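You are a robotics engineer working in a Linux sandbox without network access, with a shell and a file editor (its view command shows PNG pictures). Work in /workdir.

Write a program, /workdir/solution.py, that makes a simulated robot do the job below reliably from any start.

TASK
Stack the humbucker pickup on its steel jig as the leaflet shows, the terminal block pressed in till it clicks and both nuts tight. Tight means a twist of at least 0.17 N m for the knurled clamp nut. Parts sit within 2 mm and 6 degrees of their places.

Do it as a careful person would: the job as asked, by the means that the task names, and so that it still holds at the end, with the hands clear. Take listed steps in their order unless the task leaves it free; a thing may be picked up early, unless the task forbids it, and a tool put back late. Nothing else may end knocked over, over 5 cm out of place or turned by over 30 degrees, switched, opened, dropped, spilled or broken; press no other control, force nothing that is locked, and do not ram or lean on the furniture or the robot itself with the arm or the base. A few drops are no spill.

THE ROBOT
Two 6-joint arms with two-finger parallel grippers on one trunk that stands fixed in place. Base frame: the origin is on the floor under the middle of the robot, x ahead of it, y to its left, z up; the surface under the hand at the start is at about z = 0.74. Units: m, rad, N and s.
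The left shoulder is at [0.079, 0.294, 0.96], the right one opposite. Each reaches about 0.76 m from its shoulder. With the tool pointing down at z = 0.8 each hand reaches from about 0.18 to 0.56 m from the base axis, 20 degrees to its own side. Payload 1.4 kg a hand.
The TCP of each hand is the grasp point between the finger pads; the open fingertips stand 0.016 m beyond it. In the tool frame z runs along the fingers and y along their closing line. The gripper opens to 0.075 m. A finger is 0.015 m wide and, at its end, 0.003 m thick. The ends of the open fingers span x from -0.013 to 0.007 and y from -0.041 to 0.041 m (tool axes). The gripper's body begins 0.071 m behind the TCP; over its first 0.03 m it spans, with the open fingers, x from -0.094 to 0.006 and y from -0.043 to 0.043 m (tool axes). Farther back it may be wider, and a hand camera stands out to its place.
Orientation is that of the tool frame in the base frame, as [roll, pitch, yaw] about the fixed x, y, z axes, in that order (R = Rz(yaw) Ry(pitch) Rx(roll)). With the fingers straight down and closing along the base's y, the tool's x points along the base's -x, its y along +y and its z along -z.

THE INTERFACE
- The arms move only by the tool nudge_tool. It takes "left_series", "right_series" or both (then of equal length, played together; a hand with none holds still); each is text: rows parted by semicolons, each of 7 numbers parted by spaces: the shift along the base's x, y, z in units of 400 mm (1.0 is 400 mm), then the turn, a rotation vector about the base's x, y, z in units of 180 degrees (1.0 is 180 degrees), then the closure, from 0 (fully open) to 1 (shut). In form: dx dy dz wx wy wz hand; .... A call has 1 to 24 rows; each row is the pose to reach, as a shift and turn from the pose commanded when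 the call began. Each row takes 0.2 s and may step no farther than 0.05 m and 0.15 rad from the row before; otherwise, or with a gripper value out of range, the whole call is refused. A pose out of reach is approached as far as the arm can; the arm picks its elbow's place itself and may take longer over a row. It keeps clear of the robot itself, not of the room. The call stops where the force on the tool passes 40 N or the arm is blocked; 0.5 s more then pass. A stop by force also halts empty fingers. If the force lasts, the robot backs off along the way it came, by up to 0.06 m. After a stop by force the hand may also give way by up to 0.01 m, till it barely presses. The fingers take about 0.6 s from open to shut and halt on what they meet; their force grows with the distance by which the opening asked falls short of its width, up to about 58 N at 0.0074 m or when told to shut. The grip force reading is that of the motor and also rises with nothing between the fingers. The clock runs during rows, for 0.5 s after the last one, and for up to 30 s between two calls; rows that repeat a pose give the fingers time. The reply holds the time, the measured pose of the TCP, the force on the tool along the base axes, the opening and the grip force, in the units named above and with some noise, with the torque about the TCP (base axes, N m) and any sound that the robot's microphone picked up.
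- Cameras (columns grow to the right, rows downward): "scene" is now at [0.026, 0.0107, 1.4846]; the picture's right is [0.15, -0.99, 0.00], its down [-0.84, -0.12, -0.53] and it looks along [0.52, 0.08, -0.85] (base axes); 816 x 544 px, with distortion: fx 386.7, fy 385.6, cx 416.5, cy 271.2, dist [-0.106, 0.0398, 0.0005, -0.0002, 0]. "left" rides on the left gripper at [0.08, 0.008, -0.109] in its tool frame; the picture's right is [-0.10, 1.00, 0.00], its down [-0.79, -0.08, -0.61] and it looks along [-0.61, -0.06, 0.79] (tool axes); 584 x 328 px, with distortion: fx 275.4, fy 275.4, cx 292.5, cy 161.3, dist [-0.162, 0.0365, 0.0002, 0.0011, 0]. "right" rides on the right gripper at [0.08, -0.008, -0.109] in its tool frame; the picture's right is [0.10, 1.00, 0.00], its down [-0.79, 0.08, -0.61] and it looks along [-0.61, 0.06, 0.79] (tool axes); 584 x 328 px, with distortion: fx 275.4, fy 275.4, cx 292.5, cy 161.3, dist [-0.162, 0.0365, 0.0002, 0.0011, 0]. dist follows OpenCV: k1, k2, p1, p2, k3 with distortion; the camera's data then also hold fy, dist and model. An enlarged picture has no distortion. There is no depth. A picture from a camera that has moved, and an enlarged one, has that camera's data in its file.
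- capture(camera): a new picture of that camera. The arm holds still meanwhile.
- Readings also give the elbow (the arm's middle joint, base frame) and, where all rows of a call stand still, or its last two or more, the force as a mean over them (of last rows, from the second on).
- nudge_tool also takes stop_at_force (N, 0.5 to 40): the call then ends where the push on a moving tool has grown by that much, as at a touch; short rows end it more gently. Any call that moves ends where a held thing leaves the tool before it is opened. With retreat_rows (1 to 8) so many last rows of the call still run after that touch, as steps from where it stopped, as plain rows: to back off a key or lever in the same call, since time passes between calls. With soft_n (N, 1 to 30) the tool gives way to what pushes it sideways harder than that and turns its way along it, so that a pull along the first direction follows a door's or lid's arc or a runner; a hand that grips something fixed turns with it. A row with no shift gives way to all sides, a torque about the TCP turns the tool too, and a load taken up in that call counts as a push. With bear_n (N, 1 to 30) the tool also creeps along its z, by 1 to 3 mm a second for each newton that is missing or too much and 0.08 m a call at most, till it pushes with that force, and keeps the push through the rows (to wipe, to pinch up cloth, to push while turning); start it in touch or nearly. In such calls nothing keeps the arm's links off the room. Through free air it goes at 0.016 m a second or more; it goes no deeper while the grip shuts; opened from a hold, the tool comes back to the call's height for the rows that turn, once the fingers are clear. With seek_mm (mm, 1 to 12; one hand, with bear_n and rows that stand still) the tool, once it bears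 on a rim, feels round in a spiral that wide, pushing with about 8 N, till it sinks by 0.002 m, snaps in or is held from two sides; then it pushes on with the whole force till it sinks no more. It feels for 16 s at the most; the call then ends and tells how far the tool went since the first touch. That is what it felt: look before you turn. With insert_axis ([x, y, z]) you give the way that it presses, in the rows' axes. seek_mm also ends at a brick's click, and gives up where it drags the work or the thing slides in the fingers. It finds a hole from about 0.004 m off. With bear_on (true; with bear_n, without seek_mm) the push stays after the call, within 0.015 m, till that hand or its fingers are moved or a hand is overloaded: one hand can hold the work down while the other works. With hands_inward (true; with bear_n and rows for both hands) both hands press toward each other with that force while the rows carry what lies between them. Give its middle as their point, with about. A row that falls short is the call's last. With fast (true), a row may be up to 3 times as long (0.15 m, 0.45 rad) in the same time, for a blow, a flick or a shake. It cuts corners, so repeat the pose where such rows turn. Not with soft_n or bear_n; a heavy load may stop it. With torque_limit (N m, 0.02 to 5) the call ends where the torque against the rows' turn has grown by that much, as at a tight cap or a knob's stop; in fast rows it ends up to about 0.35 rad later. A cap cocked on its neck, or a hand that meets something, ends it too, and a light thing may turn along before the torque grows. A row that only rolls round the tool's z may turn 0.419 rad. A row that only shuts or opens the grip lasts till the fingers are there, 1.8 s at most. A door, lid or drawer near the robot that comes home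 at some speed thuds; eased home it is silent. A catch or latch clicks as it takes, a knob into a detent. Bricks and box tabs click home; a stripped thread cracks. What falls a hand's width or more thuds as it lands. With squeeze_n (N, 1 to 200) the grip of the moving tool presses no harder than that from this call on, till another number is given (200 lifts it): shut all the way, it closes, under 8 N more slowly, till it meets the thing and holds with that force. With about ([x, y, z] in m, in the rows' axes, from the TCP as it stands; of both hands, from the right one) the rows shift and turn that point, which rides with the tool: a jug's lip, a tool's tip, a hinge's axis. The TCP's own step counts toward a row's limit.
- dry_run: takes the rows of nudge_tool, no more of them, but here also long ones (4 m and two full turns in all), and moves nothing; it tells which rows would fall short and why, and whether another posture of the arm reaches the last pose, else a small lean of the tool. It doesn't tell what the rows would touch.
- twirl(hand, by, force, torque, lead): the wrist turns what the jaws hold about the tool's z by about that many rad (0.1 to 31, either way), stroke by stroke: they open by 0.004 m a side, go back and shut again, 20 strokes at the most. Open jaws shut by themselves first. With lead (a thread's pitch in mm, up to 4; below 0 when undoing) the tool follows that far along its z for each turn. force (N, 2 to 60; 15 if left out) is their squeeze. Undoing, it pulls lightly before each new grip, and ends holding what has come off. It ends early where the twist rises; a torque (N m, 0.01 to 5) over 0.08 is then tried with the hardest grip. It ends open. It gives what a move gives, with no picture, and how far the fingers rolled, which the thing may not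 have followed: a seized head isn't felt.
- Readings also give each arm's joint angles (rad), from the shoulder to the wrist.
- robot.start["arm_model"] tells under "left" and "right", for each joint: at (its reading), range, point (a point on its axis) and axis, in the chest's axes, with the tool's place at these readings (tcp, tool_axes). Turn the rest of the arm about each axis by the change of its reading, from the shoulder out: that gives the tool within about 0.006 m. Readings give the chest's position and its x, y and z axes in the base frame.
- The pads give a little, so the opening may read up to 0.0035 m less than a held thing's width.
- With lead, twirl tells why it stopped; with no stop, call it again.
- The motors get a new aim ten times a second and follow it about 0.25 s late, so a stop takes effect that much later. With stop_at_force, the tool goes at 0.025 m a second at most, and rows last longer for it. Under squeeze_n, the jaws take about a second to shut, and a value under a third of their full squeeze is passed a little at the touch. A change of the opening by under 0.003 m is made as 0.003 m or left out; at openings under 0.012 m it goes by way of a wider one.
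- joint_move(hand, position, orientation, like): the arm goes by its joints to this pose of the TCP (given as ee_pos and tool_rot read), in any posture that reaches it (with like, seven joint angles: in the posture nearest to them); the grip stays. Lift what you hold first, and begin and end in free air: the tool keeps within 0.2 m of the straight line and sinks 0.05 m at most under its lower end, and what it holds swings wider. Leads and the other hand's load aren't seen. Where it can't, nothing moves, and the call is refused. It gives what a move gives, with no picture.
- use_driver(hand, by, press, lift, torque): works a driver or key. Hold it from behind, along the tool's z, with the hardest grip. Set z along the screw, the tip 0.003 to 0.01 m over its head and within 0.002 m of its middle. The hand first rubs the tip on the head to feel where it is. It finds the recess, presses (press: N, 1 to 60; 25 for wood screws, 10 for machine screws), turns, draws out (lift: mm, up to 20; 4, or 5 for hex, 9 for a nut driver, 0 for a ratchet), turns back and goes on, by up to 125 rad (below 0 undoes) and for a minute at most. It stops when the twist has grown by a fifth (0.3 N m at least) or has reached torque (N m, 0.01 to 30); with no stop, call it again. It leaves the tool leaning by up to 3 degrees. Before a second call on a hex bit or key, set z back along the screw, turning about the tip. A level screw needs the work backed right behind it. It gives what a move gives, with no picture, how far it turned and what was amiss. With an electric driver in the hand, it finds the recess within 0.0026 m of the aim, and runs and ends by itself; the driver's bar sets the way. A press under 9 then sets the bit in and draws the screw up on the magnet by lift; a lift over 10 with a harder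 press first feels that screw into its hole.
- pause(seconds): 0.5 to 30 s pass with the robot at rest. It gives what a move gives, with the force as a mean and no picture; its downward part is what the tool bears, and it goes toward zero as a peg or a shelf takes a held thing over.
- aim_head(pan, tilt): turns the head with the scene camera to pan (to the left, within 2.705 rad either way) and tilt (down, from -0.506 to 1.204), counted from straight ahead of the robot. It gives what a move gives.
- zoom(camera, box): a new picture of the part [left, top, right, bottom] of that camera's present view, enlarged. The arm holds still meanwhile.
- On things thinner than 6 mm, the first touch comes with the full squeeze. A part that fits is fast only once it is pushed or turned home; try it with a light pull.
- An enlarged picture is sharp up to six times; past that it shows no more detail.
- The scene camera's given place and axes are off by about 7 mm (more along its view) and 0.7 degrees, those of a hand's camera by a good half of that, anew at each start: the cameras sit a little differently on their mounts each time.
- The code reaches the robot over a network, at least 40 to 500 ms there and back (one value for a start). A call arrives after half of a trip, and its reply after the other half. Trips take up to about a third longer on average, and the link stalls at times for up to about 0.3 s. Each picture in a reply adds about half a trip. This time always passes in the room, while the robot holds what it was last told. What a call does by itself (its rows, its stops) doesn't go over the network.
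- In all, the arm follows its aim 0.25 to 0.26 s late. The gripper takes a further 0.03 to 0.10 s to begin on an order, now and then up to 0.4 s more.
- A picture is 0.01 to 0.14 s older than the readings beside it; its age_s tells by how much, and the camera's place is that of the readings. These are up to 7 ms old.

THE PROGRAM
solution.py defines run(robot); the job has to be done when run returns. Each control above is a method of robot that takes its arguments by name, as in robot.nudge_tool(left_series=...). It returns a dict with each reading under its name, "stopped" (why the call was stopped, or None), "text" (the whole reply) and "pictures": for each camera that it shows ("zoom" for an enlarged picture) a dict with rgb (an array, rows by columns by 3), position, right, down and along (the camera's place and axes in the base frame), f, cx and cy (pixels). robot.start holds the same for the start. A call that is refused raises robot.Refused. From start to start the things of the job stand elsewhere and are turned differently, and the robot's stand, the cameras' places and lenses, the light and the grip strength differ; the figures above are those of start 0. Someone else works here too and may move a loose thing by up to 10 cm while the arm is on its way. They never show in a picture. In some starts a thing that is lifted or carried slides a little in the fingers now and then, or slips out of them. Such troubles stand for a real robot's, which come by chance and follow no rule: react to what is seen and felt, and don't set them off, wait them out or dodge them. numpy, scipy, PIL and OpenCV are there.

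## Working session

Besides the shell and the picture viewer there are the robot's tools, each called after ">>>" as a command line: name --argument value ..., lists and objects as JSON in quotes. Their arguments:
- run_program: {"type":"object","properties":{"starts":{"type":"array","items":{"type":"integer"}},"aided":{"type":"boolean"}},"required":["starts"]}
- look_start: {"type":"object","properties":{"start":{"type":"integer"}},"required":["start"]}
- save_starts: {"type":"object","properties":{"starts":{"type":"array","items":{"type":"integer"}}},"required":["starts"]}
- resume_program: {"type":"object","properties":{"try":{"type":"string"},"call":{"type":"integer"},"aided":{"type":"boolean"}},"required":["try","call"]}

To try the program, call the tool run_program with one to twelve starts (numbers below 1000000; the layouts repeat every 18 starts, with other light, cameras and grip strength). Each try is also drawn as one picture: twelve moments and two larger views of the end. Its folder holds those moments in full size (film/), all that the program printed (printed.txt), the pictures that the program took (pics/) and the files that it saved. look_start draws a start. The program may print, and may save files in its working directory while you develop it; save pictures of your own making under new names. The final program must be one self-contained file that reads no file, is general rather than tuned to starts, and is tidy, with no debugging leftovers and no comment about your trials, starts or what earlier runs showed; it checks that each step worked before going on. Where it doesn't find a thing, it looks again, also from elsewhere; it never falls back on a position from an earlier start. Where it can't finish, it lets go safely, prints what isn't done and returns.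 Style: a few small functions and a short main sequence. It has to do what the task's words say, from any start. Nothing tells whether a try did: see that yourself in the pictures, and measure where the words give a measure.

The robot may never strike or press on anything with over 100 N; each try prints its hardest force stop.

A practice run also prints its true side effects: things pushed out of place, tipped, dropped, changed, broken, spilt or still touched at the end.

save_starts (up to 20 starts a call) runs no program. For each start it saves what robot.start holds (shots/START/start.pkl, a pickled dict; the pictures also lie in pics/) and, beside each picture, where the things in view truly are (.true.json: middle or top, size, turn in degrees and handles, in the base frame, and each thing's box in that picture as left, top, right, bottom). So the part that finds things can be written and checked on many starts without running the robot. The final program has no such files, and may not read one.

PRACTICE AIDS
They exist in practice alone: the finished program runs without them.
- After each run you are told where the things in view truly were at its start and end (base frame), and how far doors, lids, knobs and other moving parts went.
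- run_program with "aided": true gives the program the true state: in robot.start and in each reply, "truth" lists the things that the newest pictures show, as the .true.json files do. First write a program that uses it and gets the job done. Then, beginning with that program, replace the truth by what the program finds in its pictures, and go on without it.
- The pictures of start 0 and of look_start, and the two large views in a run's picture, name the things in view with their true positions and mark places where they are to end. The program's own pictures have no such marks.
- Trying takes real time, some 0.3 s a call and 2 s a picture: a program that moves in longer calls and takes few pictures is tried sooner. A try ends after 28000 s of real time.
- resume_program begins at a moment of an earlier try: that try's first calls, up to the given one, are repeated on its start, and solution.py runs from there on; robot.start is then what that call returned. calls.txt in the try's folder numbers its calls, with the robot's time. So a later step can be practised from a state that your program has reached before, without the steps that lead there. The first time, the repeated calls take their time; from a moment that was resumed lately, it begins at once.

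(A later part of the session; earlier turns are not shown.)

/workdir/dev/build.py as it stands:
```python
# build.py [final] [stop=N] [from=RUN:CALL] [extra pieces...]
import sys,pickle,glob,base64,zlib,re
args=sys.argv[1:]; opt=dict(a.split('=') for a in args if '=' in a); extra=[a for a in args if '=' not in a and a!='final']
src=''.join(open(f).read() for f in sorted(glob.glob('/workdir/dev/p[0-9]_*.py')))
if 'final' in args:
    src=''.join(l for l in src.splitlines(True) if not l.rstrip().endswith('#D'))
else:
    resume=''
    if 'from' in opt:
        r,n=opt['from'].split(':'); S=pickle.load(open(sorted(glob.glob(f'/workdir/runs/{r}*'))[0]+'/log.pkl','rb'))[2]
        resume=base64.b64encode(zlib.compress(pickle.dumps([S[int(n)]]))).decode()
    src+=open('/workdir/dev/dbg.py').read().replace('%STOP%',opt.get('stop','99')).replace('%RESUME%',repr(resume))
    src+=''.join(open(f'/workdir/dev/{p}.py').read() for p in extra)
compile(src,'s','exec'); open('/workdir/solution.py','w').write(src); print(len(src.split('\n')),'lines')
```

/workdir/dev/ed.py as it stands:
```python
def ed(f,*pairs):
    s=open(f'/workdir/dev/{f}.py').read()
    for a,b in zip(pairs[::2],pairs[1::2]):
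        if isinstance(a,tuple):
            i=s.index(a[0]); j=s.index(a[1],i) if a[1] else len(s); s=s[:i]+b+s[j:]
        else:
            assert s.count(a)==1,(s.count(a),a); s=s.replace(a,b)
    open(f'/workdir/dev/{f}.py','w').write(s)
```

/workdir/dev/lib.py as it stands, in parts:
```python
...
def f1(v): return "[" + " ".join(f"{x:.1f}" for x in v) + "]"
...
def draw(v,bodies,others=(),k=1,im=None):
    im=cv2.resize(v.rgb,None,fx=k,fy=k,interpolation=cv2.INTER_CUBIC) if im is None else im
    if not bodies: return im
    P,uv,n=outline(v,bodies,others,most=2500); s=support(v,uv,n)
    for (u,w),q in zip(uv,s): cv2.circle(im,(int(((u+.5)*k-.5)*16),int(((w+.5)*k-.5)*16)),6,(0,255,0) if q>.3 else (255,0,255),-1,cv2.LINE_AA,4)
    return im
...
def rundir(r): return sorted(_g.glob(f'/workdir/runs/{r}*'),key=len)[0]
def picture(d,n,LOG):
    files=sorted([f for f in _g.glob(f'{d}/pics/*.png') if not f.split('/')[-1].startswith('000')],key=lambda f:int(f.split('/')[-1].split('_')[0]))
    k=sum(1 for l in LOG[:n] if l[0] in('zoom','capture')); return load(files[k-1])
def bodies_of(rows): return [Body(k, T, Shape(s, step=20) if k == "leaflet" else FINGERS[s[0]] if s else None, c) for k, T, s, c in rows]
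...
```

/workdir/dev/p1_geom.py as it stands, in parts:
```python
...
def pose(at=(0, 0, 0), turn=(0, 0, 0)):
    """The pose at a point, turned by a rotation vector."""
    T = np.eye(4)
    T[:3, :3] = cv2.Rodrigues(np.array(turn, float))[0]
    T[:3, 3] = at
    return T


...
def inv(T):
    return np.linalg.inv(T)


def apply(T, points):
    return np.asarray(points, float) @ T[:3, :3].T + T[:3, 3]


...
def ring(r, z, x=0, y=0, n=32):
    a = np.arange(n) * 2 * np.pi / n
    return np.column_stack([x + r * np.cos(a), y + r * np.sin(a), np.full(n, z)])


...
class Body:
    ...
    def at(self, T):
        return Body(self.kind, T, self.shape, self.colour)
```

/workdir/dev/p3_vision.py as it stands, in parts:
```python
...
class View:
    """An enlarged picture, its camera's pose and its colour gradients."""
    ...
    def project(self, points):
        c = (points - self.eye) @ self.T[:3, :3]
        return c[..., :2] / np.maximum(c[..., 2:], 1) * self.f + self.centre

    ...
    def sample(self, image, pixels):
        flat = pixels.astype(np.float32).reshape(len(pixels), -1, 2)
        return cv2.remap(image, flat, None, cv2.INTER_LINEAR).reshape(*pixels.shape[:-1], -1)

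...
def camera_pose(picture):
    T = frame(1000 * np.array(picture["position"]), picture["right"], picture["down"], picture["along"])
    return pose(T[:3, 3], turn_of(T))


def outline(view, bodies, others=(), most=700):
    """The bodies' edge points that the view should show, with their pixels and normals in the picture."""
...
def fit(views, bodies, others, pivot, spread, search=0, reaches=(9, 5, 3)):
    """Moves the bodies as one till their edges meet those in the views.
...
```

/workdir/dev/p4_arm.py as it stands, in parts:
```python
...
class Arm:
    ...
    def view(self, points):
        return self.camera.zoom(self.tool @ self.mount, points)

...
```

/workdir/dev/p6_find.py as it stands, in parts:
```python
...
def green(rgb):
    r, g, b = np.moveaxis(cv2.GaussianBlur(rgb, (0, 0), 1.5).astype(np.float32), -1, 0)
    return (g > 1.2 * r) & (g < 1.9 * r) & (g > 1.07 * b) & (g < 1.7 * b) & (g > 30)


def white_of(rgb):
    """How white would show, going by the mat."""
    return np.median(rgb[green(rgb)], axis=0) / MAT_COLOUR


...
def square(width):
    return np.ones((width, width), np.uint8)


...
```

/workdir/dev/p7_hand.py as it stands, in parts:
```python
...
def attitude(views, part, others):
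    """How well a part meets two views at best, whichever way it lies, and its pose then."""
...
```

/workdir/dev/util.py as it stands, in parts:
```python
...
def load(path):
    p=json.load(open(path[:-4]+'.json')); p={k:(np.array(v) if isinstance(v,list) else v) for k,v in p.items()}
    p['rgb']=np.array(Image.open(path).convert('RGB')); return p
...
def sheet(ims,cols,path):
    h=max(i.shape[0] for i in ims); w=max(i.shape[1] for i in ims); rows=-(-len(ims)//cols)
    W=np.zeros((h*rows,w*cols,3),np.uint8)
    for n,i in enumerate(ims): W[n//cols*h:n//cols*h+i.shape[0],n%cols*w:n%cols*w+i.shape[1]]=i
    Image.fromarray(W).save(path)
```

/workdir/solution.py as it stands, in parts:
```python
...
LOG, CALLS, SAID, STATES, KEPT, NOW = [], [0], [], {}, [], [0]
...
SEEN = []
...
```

```bash
cd /workdir/dev; export OMP_NUM_THREADS=1 OPENBLAS_NUM_THREADS=1; python build.py; for s in 3 9 0; do echo == $s; grep -E "examine|flip|TROUBLE|^[0-9]+ [0-9]+ nut|placed|stir|lower|survey|closed|hold .*tries" ../runs/031_start$s/said.txt | cut -c1-150 | awk '$1<240'; done
```

```text
1884 lines
== 3
13 survey pl0.72 co0.96 cob0.76 coc0.51 bl0.73 nu0.40 nu0.40 sl0.72 sl0.69 pob0.80 pos0.74 pob0.73 pob0.64 pos0.56 pob0.55 pos0.35 pos0.33
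44  examine nut 0.40 [557.2 11.7 756.9] up [0.0 -0.0 1.0]: 0.84 [556.6 12.7 757.9] up [0.0 -0.0 1.0]
56  examine nut 0.40 [633.7 -145.0 756.9] up [0.0 -0.0 1.0]: 0.92 [632.8 -145.2 757.3] up [0.0 -0.0 1.0]
56 File flip ((82, 0, 0), 360) cost 9 left tilt 47 to [346.6 101.8 752.0] [0.0 1.0 0.1]
68  closed 22.2 of 24.8 force 53.9 moved [-1.0 1.1 -0.6][0.1 0.3 0.2]
73   hold 0.70 [0.1 -0.1 -1.3][-1.0 -0.0 -0.0] tries (0.0, 0, 1)
77 File flip ((168, 0, 0), 360) cost 13 left tilt -35 to [346.6 106.4 754.0] [0.0 0.2 -1.0]
86  closed 22.1 of 24.8 force 54.3 moved [1.2 -2.6 0.3][-0.7 -0.3 0.1]
90   hold 0.83 [-0.1 -0.2 -1.1][2.1 -0.4 -0.1] tries (0.0, 0, 1)
94 File flip ((82, 0, 0), 360) cost 10 right tilt 47 to [306.2 -63.1 752.0] [0.0 1.0 0.1]
105 TROUBLE in flips it is not where it was
117 survey pl0.71 co0.96 cob0.77 coc0.51 bl0.73 nu0.40 nu0.40 sl0.73 sl0.67 pob0.80 pos0.74 pob0.73 pob0.65 pob0.57 pos0.56 pos0.35 pos0.34
126  examine nut 0.40 [633.1 -145.0 756.9] up [0.0 -0.0 1.0]: 0.93 [633.1 -144.9 757.7] up [0.0 -0.0 1.0]
126 1 nut  at [633.1 -144.9 757.7] right cost 5 tilt 35 skew 0 rest False
134  closed 22.3 of 24.8 force 54.3 moved [0.6 -1.7 0.3][-0.2 0.2 -0.0]
138   hold 0.97 [0.1 0.2 -0.4][1.3 -1.4 0.0] tries (0.0, 0, 1)
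143  stir 3 miss [-3.8 -0.8 -0.5][-0.6 0.3 0.2]
145  stir 4 miss [4.4 -1.6 -0.6][-0.9 0.5 0.1]
146  stir 4.5 miss [0.0 1.4 -5.5][-0.7 -0.2 -0.0]
151  placed 0.92 tint 1.00 off [0.2 0.5 -0.3][-0.1 -0.3 0.0]
163  examine nut 0.40 [344.1 109.3 745.9] up [-0.0 -0.0 1.0]: 0.87 [346.0 109.9 745.0] up [-0.0 -0.0 -1.0]
163 2 nut  at [346.0 109.9 745.0] left cost 30 tilt 45 skew 0 rest [346.6 113.4 754.2]
173  closed 22.1 of 24.8 force 53.8 moved [-4.2 -0.9 0.8][-0.6 0.8 -0.3]
178   hold 0.82 [0.5 0.6 -0.8][0.3 -0.0 0.1] tries (0.0, 0, 1)
192 survey pl0.71 co0.95 cob0.77 coc0.47 bl0.70 nu0.40 sl0.71 sl0.70 pob0.78 pos0.78 pob0.67 pob0.62 pos0.55 pob0.54 pos0.32 pos0.31
201  examine nut 0.40 [344.3 113.7 752.4] up [-0.0 -1.0 -0.0]: 0.76 [345.2 111.4 750.8] up [0.0 1.0 -0.0]
201 2 nut  at [345.2 111.4 750.8] left cost 10 tilt 50 skew 0 rest False
209  closed 22.5 of 24.8 force 53.8 moved [0.1 -0.4 -1.3][-0.0 0.1 1.3]
214   hold 0.88 [-0.1 0.3 -0.9][0.5 -0.9 -0.0] tries (0.0, 0, 1)
218  stir 3 miss [-3.4 0.9 -7.7][0.2 1.6 -0.1]
223  placed 0.41 tint 0.61 off [-0.3 0.7 3.0][-0.3 0.0 0.0]
228  placed 0.05 tint 0.03 off [0.1 0.3 1.0][0.2 0.2 -0.0]
232  placed 0.16 tint 0.04 off [-0.2 0.3 4.0][-0.2 -0.3 0.0]
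232 TROUBLE 2: it is not to be seen in its place
== 9
13 survey pl0.72 co0.95 cob0.74 coc0.45 bl0.72 nu0.40 nu0.40 sl0.87 sl0.77 pob0.81 pos0.69 pos0.67 pob0.66 pos0.60 pob0.60 pos0.56 pob0.47
40  examine nut 0.40 [594.5 -42.1 756.9] up [-0.0 -0.0 1.0]: 0.92 [594.1 -40.9 757.7] up [-0.0 -0.0 1.0]
52  examine nut 0.40 [537.1 193.5 756.9] up [-0.0 -0.0 1.0]: 0.98 [536.6 193.7 757.5] up [-0.0 -0.0 1.0]
52 File flip ((82, 0, 0), 360) cost 8 left tilt 45 to [308.0 114.6 752.0] [0.0 -1.0 0.1]
60  closed 22.3 of 24.8 force 55.4 moved [0.6 -0.2 0.2][0.1 0.2 -0.2]
65   hold 0.74 [-0.2 -0.0 -0.3][2.3 -0.0 0.0] tries (0.0, 0, 1)
69 File flip ((168, 0, 0), 360) cost 13 left tilt -35 to [348.3 -2.3 754.0] [0.0 0.2 -1.0]
80  closed 22.0 of 24.8 force 56.5 moved [-0.4 -0.6 0.1][-0.1 0.1 -0.4]
85   hold 0.80 [-0.2 -0.2 -0.1][2.3 -0.0 -0.0] tries (0.0, 0, 1)
89 File flip ((82, 0, 0), 360) cost 9 left tilt 48 to [347.8 169.8 752.0] [0.0 -1.0 0.1]
98  closed 23.2 of 24.8 force 56.0 moved [-0.1 0.2 -0.4][-0.1 0.0 -0.2]
103   hold 0.79 [0.4 0.1 -0.7][1.4 0.0 0.2] tries (0.0, 0, 1)
119 survey pl0.72 co0.95 cob0.79 coc0.46 bl0.73 nu0.40 nu0.40 sl0.88 sl0.76 pob0.84 pos0.70 pos0.65 pob0.65 pos0.62 pob0.57 pos0.56 pob0.46
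128  examine nut 0.40 [345.0 1.8 745.9] up [-0.0 -0.0 1.0]: 0.90 [346.3 2.1 746.3] up [-0.0 -0.0 -1.0]
128 1 nut  at [346.3 2.1 746.3] left cost 29 tilt 40 skew 0 rest [308.0 103.1 754.2]
136  closed 23.6 of 24.8 force 55.5 moved [0.4 0.2 0.3][-0.1 -0.2 0.2]
141   hold 0.71 [-0.1 0.5 -1.3][1.2 0.0 0.1] tries (0.0, 0, 1)
155 survey pl0.71 co0.95 cob0.77 coc0.45 bl0.73 nu0.40 nu0.40 sl0.86 sl0.76 pob0.84 pos0.69 pos0.67 pos0.59 pob0.56 pos0.55 pob0.47 pob0.40
163  examine nut 0.40 [346.7 161.3 752.4] up [-0.0 -1.0 -0.0]: 0.75 [347.4 161.6 750.6] up [-0.0 -1.0 -0.0]
163 1 nut  at [347.4 161.6 750.6] left cost 14 tilt -5 skew 0 rest [348.0 103.1 752.4]
170  closed 22.0 of 24.8 force 55.7 moved [0.2 0.4 -0.0][0.1 0.1 0.4]
175   hold 0.84 [-0.3 -0.4 -1.0][-0.8 -0.0 -0.0] tries (0.0, 0, 1)
179 1 nut  at [347.7 107.4 752.4] left cost 10 tilt 50 skew 0 rest False
185  closed 22.3 of 24.8 force 55.9 moved [-1.2 0.6 -0.5][-0.0 -0.1 0.1]
190   hold 0.96 [-0.1 0.4 -1.8][1.0 -1.1 -0.0] tries (0.0, 0, 1)
195  stir 3 miss [-2.4 -0.9 -3.7][-0.4 0.8 -0.0]
196  stir 4 miss [-0.6 -1.2 -9.0][-1.1 1.3 0.2]
201  placed 1.00 tint 1.00 off [0.1 0.0 -0.2][-0.1 0.0 0.0]
210  examine nut 0.40 [304.9 104.4 752.4] up [-0.0 1.0 0.0]: 0.71 [305.5 104.6 752.1] up [-0.0 1.0 -0.0]
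210 2 nut  at [305.5 104.6 752.1] left cost 10 tilt 50 skew 0 rest False
218  closed 22.3 of 24.8 force 55.7 moved [0.5 -0.7 1.0][-0.0 -0.2 4.0]
223   hold 0.89 [-0.1 0.5 -0.7][0.5 -0.8 -0.0] tries (0.0, 0, 1)
228  stir 3 miss [-1.9 -0.4 -4.9][0.0 1.0 0.2]
233  placed 0.95 tint 1.00 off [-0.4 0.5 -0.3][0.4 -0.3 -0.0]
== 0
13 survey pl0.72 co0.95 cob0.69 coc0.48 bl0.65 nu0.40 nu0.40 sl0.82 sl0.58 pob0.79 pob0.76 pob0.69 pos0.68 pob0.58 pos0.53 pos0.50 pos0.44
44  examine nut 0.40 [613.2 209.8 756.9] up [-0.0 -0.0 1.0]: 0.96 [613.3 209.8 757.3] up [-0.0 -0.0 1.0]
52  examine nut 0.40 [555.2 209.9 756.9] up [-0.0 -0.0 1.0]: 0.98 [555.0 209.8 756.9] up [-0.0 -0.0 1.0]
52 File flip ((82, 0, 0), 360) cost 7 left tilt 43 to [307.2 101.3 752.0] [0.0 1.0 0.1]
60  closed 22.1 of 24.8 force 58.0 moved [0.2 0.9 1.5][0.3 0.5 0.4]
65   hold 0.78 [0.1 -1.1 0.7][-2.2 -0.0 -0.0] tries (0.0, 0, 1)
69 File flip ((168, 0, 0), 360) cost 12 left tilt -35 to [347.4 -4.0 754.0] [0.0 0.2 -1.0]
78  closed 21.9 of 24.8 force 57.5 moved [0.5 -0.9 -1.7][-0.7 -0.2 0.7]
82   hold 0.71 [0.2 -0.2 0.0][1.4 -0.3 -0.1] tries (0.0, 0, 1)
86 File flip ((82, 0, 0), 360) cost 7 left tilt 43 to [307.2 101.3 752.0] [0.0 1.0 0.1]
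97  closed 22.1 of 24.8 force 58.0 moved [1.2 0.7 -0.8][-0.1 -0.4 -0.1]
102   hold 0.80 [0.1 -0.0 0.0][-1.4 0.0 -0.0] tries (0.0, 0, 1)
118 survey pl0.71 co0.94 cob0.69 coc0.48 bl0.65 nu0.40 nu0.40 sl0.81 sl0.55 pob0.81 pob0.74 pos0.69 pob0.69 pob0.56 pos0.52 pos0.50 pos0.42
127  examine nut 0.40 [344.3 2.1 745.9] up [-0.0 -0.0 1.0]: 0.86 [345.6 2.0 746.1] up [-0.0 0.0 -1.0]
127 1 nut  at [345.6 2.0 746.1] right cost 29 tilt -25 skew 0 rest [347.2 101.4 754.2]
139  closed 23.5 of 24.8 force 58.2 moved [0.1 -0.4 0.4][0.1 -0.0 -0.1]
144   hold 0.88 [0.4 0.2 -0.4][2.1 0.0 0.1] tries (0.0, 0, 1)
158 survey pl0.72 co0.95 cob0.68 coc0.47 bl0.65 nu0.40 nu0.40 sl0.80 sl0.58 pob0.80 pob0.73 pos0.69 pob0.69 pob0.60 pos0.49 pos0.47 pos0.45
166  examine nut 0.40 [306.0 109.4 752.4] up [-0.0 1.0 0.0]: 0.82 [306.8 109.0 750.7] up [0.0 1.0 0.0]
166 1 nut  at [306.8 109.0 750.7] left cost 10 tilt 50 skew 0 rest False
176  closed 22.4 of 24.8 force 58.0 moved [-0.3 0.2 0.6][0.2 -0.0 1.9]
181   hold 0.96 [0.5 -0.4 -1.5][-1.3 -0.0 0.0] tries (0.0, 0, 1)
186  stir 3 miss [-1.7 1.4 -3.0][0.9 0.7 0.2]
187  stir 4 miss [0.1 1.6 -8.2][1.5 0.4 -0.4]
192  placed 0.96 tint 1.00 off [0.1 0.6 -0.1][-0.1 -0.1 0.0]
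200  examine nut 0.40 [349.4 102.0 752.4] up [-0.0 1.0 0.0]: 0.82 [350.5 102.1 750.9] up [0.0 1.0 -0.0]
200 2 nut  at [350.5 102.1 750.9] left cost 10 tilt 50 skew 0 rest False
208  closed 22.1 of 24.8 force 58.3 moved [2.1 0.4 0.2][-0.1 -0.3 -0.1]
213   hold 0.85 [0.1 0.4 -1.3][0.5 -0.8 -0.0] tries (0.0, 0, 1)
218  stir 3 miss [-2.3 -0.7 -4.4][0.1 0.9 0.2]
219  stir 4 miss [-1.7 -0.5 -9.6][-0.3 1.6 -0.4]
224  placed 1.00 tint 1.00 off [-0.4 0.4 -0.3][-0.2 0.0 0.0]
```

```bash
cd /workdir/dev; export OMP_NUM_THREADS=1 OPENBLAS_NUM_THREADS=1; cat > t_ex.py <<'E'
from lib import *
import sys
def load_examine(run,n):
    d=rundir(run); LOG,SEEN,STATES,KEPT=pickle.load(open(d+'/log.pkl','rb'))
    c,lab,T2,rows=[s for s in SEEN if s[0]==n and s[1]=='examine'][0]; B=bodies_of(rows)
    zs=[i+1 for i,l in enumerate(LOG[:n]) if l[0]=='zoom'][-4:]
    P=[picture(d,i,LOG) for i in zs]; white=white_of(P[0]['rgb']) if green(P[0]['rgb']).sum()>500 else 215
    # the first view's pose: its own reading, set right like the second
    V=[]
    fix=T2@inv(camera_pose(P[3]))
    v0=View(P[0],fix@camera_pose(P[0]),white)
    for search,sp in((15,8),(4,4),(0,2)):
        M,sh=fit([v0],B[:-1],[],v0.T@pose(130*Z),[sp]*3+[.03]*3,search); v0.T=inv(M)@v0.T
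    return [View(P[1],v0.T,white),View(P[3],T2,white)],B[-1],B[:-1]
if __name__=='__main__':
    V,part,O=load_examine('031_start3',201)
    sh,T=attitude(V,part,O); F=sorted(FITS,key=lambda f:-f[0])
    for s,T in F[:8]: print(round(s,2),f1(part.at(T).middle),f1(T[:3,2]))
    alt=[f for f in F if f[1][:3,2]@F[0][1][:3,2]<-.8][0]; print('alt',round(alt[0],2),f1(part.at(alt[1]).middle),f1(alt[1][:3,2]))
    sheet([draw(v,[part.at(f[1])],O) for f in (F[0],alt) for v in V],2,'/tmp/a.png')
E
python t_ex.py
```

```text
Traceback (most recent call last):
  File "/workdir/dev/t_ex.py", line 17, in <module>
    sh,T=attitude(V,part,O); F=sorted(FITS,key=lambda f:-f[0])
                                      ^^^^
NameError: name 'FITS' is not defined
```

View /tmp/a.png

```text
The path /tmp/a.png does not exist. Please provide a valid path.
```

```bash
cd /workdir/dev; export OMP_NUM_THREADS=1 OPENBLAS_NUM_THREADS=1; sed -i 's/F=sorted(FITS/import lib; F=sorted(lib.FITS/' t_ex.py; python t_ex.py
```

```text
0.8 [345.3 111.0 748.6] [0.0 1.0 -0.0]
0.75 [345.2 111.3 750.8] [0.0 1.0 -0.0]
0.73 [345.1 113.5 751.7] [-0.0 -1.0 0.0]
0.4 [345.5 110.8 745.7] [-0.0 0.0 1.0]
0.4 [345.6 110.6 746.0] [0.0 0.0 -1.0]
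0.35 [344.3 111.8 752.3] [0.2 1.0 0.0]
0.34 [346.8 115.6 752.1] [0.9 0.5 -0.0]
0.32 [344.3 111.4 752.5] [0.9 -0.5 -0.0]
alt 0.73 [345.1 113.5 751.7] [-0.0 -1.0 0.0]
```

View /tmp/a.png

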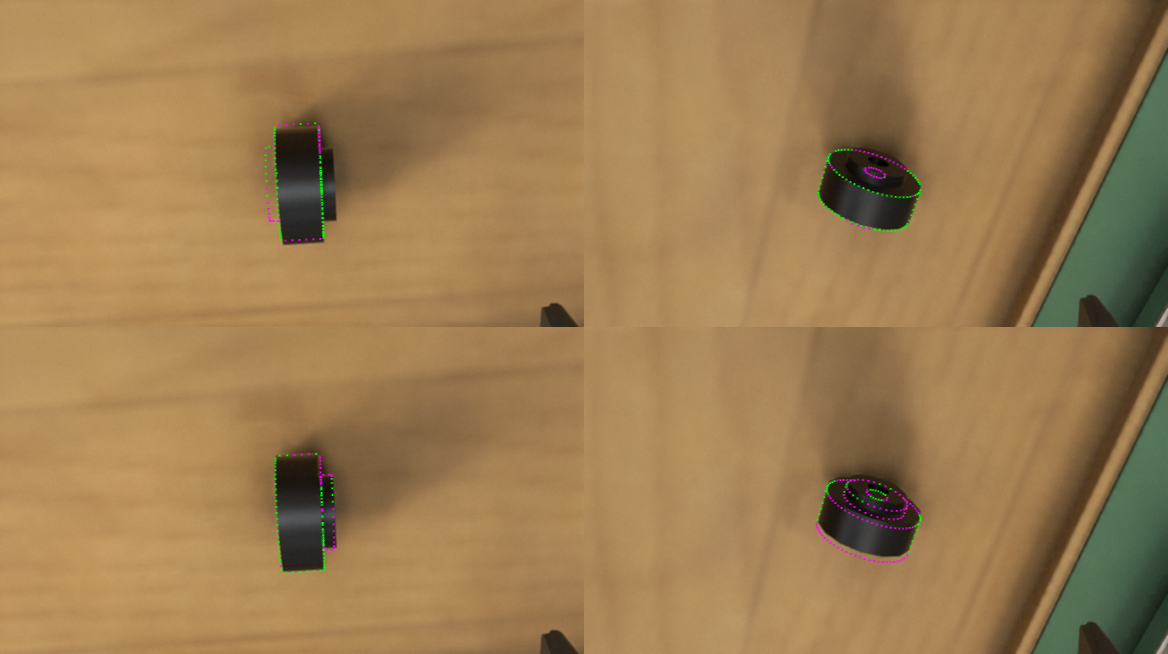

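```bash
cd /workdir/dev; export OMP_NUM_THREADS=1 OPENBLAS_NUM_THREADS=1
python - <<'E'
from ed import ed
ed('p7_hand', '''def attitude(views, part, others):''', '''def pale(view, body, others):
    """The share of a dark body's outline that has nothing dark near it."""
    pixels, tone = outline(view, [body], others)[1], view.rgb[..., 1]
    return np.mean(view.sample(cv2.erode(tone, square(5)), pixels) > 0.5 * np.median(tone)) if len(pixels) else 0


def attitude(views, part, others):''',
'''        shares = [fit([view], [body], others, pose(body.middle), [0.5] * 3 + [0.01] * 3, 1.5)[1] for view in views]
''', '''        fits = [(view, *fit([view], [body], others, pose(body.middle), [0.5] * 3 + [0.01] * 3, 1.5)) for view in views]
        shares = [share - (body.kind == "nut" and 2 * pale(view, body.at(motion @ body.T), others)) for view, motion, share in fits]
''')
E
cat > t_ex2.py <<'E'
from t_ex import *
import lib
from multiprocessing import Pool
def go(run,n):
    V,part,O=load_examine(run,n)
    sh,T=attitude(V,part,O); F=sorted(lib.FITS,key=lambda f:-f[0]); alt=[f for f in F if f[1][:3,2]@T[:3,2]<-.8][0]
    return f"{run} {n} was {f1(part.T[:3,2])} now {sh:.2f} {f1(T[:3,2])} pale {[round(float(pale(v,part.at(T),O)),2) for v in V]} alt {alt[0]:.2f}"
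with Pool(2) as p: print(*p.starmap(go,[(f'031_start{s}',n) for s,ns in ((3,(44,56,163,201)),(9,(40,128,163,210)),(0,(44,127,166,200))) for n in ns],1),sep='\n')
E
time python t_ex2.py
```

```text
031_start3 44 was [0.0 -0.0 1.0] now 0.42 [0.0 0.0 1.0] pale [0.17, 0.45] alt -0.07
031_start3 56 was [0.0 -0.0 1.0] now 0.92 [0.0 -0.0 1.0] pale [0.04, 0.15] alt 0.59
031_start3 163 was [-0.0 -0.0 -1.0] now 0.54 [-0.0 -0.0 -1.0] pale [0.02, 0.34] alt 0.46
031_start3 201 was [0.0 1.0 -0.0] now 0.70 [-0.0 -1.0 0.0] pale [0.04, 0.17] alt 0.58
031_start9 40 was [-0.0 -0.0 1.0] now 0.88 [-0.0 -0.0 1.0] pale [0.0, 0.05] alt 0.54
031_start9 128 was [-0.0 -0.0 -1.0] now 0.86 [-0.0 -0.0 -1.0] pale [0.02, 0.11] alt 0.80
031_start9 163 was [-0.0 -1.0 -0.0] now 0.73 [-0.0 -1.0 -0.0] pale [0.1, 0.0] alt 0.50
031_start9 210 was [-0.0 1.0 -0.0] now 0.70 [-0.0 1.0 -0.0] pale [0.24, 0.03] alt 0.03
031_start0 44 was [-0.0 -0.0 1.0] now 0.40 [-0.0 -0.0 1.0] pale [0.39, 0.18] alt -0.34
031_start0 127 was [-0.0 0.0 -1.0] now 0.64 [-0.0 -0.0 -1.0] pale [0.02, 0.24] alt 0.59
031_start0 166 was [0.0 1.0 0.0] now 0.69 [0.0 1.0 -0.0] pale [0.16, 0.02] alt 0.44
031_start0 200 was [0.0 1.0 -0.0] now 0.76 [0.0 1.0 -0.0] pale [0.09, 0.03] alt 0.49
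real	0m16.611s
user	0m31.358s
sys	0m0.327s
```

```bash
cd /workdir/dev; export OMP_NUM_THREADS=1 OPENBLAS_NUM_THREADS=1
python - <<'E'
from ed import ed
ed('p7_hand', ('def pale(view', 'def attitude('), '''def hub_doubt(view, nut):
    """What speaks against a nut lying this way round: on its rim, a hub that doesn't show dark; hub up, its faint edges are made up for."""
    if abs(nut.T[2, 2]) > 0.5:
        return -0.08 * (nut.T[2, 2] < 0)
    tone = view.rgb[..., 1]
    return 0.6 * np.mean(view.sample(tone, view.project(apply(nut.T, ring(6.5, 0.7)))) > 0.65 * np.median(tone))


''', '''2 * pale(view, body.at(motion @ body.T), others))''', '''hub_doubt(view, body.at(motion @ body.T)))''')
E
sed -i 's/pale(v,part.at(T),O)/hub_doubt(v,part.at(T))/' t_ex2.py; python t_ex2.py; grep -n -A8 "def hub_doubt" p7_hand.py | tail -4
```

```text
031_start3 44 was [0.0 -0.0 1.0] now 0.80 [0.0 0.0 1.0] pale [-0.0, -0.0] alt 0.62
031_start3 56 was [0.0 -0.0 1.0] now 0.94 [0.0 -0.0 1.0] pale [-0.0, -0.0] alt 0.69
031_start3 163 was [-0.0 -0.0 -1.0] now 0.95 [-0.0 -0.0 -1.0] pale [-0.08, -0.08] alt 0.84
031_start3 201 was [0.0 1.0 -0.0] now 0.73 [-0.0 -1.0 0.0] pale [0.0, 0.0] alt 0.50
031_start9 40 was [-0.0 -0.0 1.0] now 0.92 [-0.0 -0.0 1.0] pale [-0.0, -0.0] alt 0.64
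031_start9 128 was [-0.0 -0.0 -1.0] now 0.97 [-0.0 -0.0 -1.0] pale [-0.08, -0.08] alt 0.84
031_start9 163 was [-0.0 -1.0 -0.0] now 0.77 [-0.0 -1.0 -0.0] pale [0.0, 0.0] alt 0.56
031_start9 210 was [-0.0 1.0 -0.0] now 0.81 [-0.0 1.0 -0.0] pale [0.0, 0.0] alt 0.36
031_start0 44 was [-0.0 -0.0 1.0] now 0.96 [-0.0 -0.0 1.0] pale [-0.0, -0.0] alt 0.67
031_start0 127 was [-0.0 0.0 -1.0] now 0.94 [-0.0 -0.0 -1.0] pale [-0.08, -0.08] alt 0.82
031_start0 166 was [0.0 1.0 0.0] now 0.75 [0.0 1.0 -0.0] pale [0.0, 0.0] alt 0.53
031_start0 200 was [0.0 1.0 -0.0] now 0.82 [0.0 1.0 -0.0] pale [0.0, 0.0] alt 0.50
40-    return 0.6 * np.mean(view.sample(tone, view.project(apply(nut.T, ring(6.5, 0.7)))) > 0.65 * np.median(tone))
41-
42-
43-def attitude(views, part, others):
```

```bash
cd /workdir/dev; awk '/ 2 block/{f=1} / 3 coil/{f=0} f' ../runs/030_start115/said.txt | grep -vE "close|  lean|pick" | cut -c1-135 | awk 'NR<=34 || /TROUBLE|2 block|snap|closed/'
```

```text
58 2 block  at [625.0 140.3 756.0] left cost 32 tilt 30 skew 0 rest [296.9 153.7 745.0]
64  touched -0.6
72   hold 1.00 [-0.2 0.1 0.1][1.5 0.0 -0.0] tries (0.0, 0, 1)
74  rest err [-6.9 4.9 0.7][1.4 1.5 0.2] miss [-0.2 0.1 2.2][-0.0 0.1 0.1]
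76 2 block  at [296.7 158.3 745.0] left cost 21 tilt -35 skew 0 rest False
82  touched -0.9
90  wide 0.74 0.90 stack [-2.5 -0.1 0.0][-0.0 -0.0 0.5] err [-6.3 3.8 -3.5][1.7 0.1 0.1] miss [-1.1 0.9 17.8][1.0 -0.6 -0.3]
90   hold 0.79 [-0.0 -0.3 0.1][-0.1 0.2 -0.0] tries (0.0, 0, 1)
93  hover miss [0.3 -0.4 4.8][0.2 0.3 -0.1]
96  stir 3 miss [-0.7 0.1 -3.1][-0.2 0.6 -0.2]
98  press 7 miss [-1.2 -0.3 0.7][-0.4 0.8 -0.4] F [1.3, -1.2, 5.7]
100  press 11 miss [-1.7 -0.4 0.3][-0.3 0.8 -0.5] F [1.3, -0.1, 9.2]
102  press 15 miss [-1.3 0.4 -0.1][-0.1 0.6 -0.2] F [0.9, -0.3, 12.7]
104  press 19 miss [-1.4 0.7 0.1][-0.1 0.4 -0.1] F [-1.4, 0.8, 18.3]
106  press 23 miss [-2.3 1.0 -0.4][0.1 0.4 0.1] F [1.7, -0.8, 20.6]
108  press 26 miss [-2.1 1.5 -3.4][0.2 0.6 0.1] F [1.6, 0.1, 22.9]
110  press 29 miss [-0.6 0.1 0.9][-0.2 0.3 0.3] F [0.6, 0.1, 26.6]
112  press 29 miss [0.8 1.2 1.6][-0.3 -0.0 0.6] F [-0.1, -0.1, 26.6]
117  hover miss [0.4 0.6 2.7][0.7 0.3 -0.1]
120  stir 3 miss [-1.2 0.0 -3.1][-0.0 0.5 -0.6]
122  press 7 miss [-0.9 0.2 0.6][-0.0 0.9 -0.4] F [1.6, -1.0, 5.8]
124  press 11 miss [-1.4 -0.2 0.1][-0.3 0.8 -0.6] F [0.5, -0.9, 7.6]
126  press 15 miss [-1.0 0.4 0.1][0.0 0.7 -0.3] F [-1.1, 0.6, 14.3]
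128  press 19 miss [-1.8 2.1 -0.7][0.2 0.6 -0.3] F [-0.1, -0.7, 18.8]
130  press 23 miss [-0.7 0.5 0.2][-0.2 0.3 -0.2] F [-0.3, 0.7, 21.0]
132  press 26 miss [-2.2 1.0 -2.7][0.1 0.5 -0.3] F [1.2, -0.8, 22.7]
134  press 29 miss [-0.4 0.5 0.5][-0.3 0.1 -0.0] F [0.4, -0.7, 26.8]
136  press 29 miss [-0.3 -0.3 1.6][-0.4 0.1 0.1] F [0.2, 0.3, 28.2]
141  hover miss [-0.2 -1.4 5.6][-0.4 0.3 -0.1]
144  stir 3 miss [-2.7 0.2 -2.9][0.7 0.7 -0.5]
146  press 7 miss [-0.8 -0.7 1.0][-0.0 0.5 -0.6] F [0.5, -0.3, 6.7]
148  press 11 miss [-1.0 0.6 0.5][0.2 0.5 -0.3] F [1.9, 0.0, 8.3]
150  press 15 miss [-0.5 1.5 -0.1][0.2 0.5 -0.0] F [-0.1, 0.1, 13.8]
152  press 19 miss [-2.7 1.2 -0.7][0.1 0.7 -0.2] F [0.0, -0.3, 17.5]
220 TROUBLE 2: it doesn't go in
236 2 block  at [297.9 156.8 745.0] left cost 23 tilt -35 skew 0 rest False
263   ! ['heard: snap'] snap
```

```bash
cd /workdir/dev; export OMP_NUM_THREADS=1 OPENBLAS_NUM_THREADS=1; python build.py && (timeout 500 python smoke.py 12 2>&1 | tail -3 & timeout 500 python smoke.py 8 1 0.03 2>&1 | tail -5; wait); timeout 400 python t_find.py 2>&1 | grep -o "|nu[^|]*\|MISSING\|nut\[.*" | tr '\n' ' '
```

```text
1893 lines
1416 TROUBLE 17: the nut is not to be seen between the fingers t3397
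1558 TROUBLE 17: the nut is not to be seen between the fingers t3744
1675 TROUBLE 17: the nut is not to be seen between the fingers t4032
1896 TROUBLE 17: the nut doesn't get tight t4572
Not done, as the nut doesn't get tight: nut, nut.
2184 TROUBLE 17: the nut doesn't get tight t5237
2405 TROUBLE 17: the nut doesn't get tight t5775
Not done, as the nut doesn't get tight: nut, nut.
|nu 91 89 (59) |nu 93 92 (61) |nu 91 85 (62) |nu 91 91 (64) |nu 88 86 (66) |nu 92 89 (47) |nu 90 89 (42) |nu 91 89 (54) |nu 93 86 (50) |nu 92 78 (35) |nu 91 91 (61) |nu 93 88 (57) |nu 91 89 (64) |nu 90 89 (36) |nu 91 87 (57) |nu 93 88 (63) |nu 92 92 (59) |nu 92 91 (69) 
```

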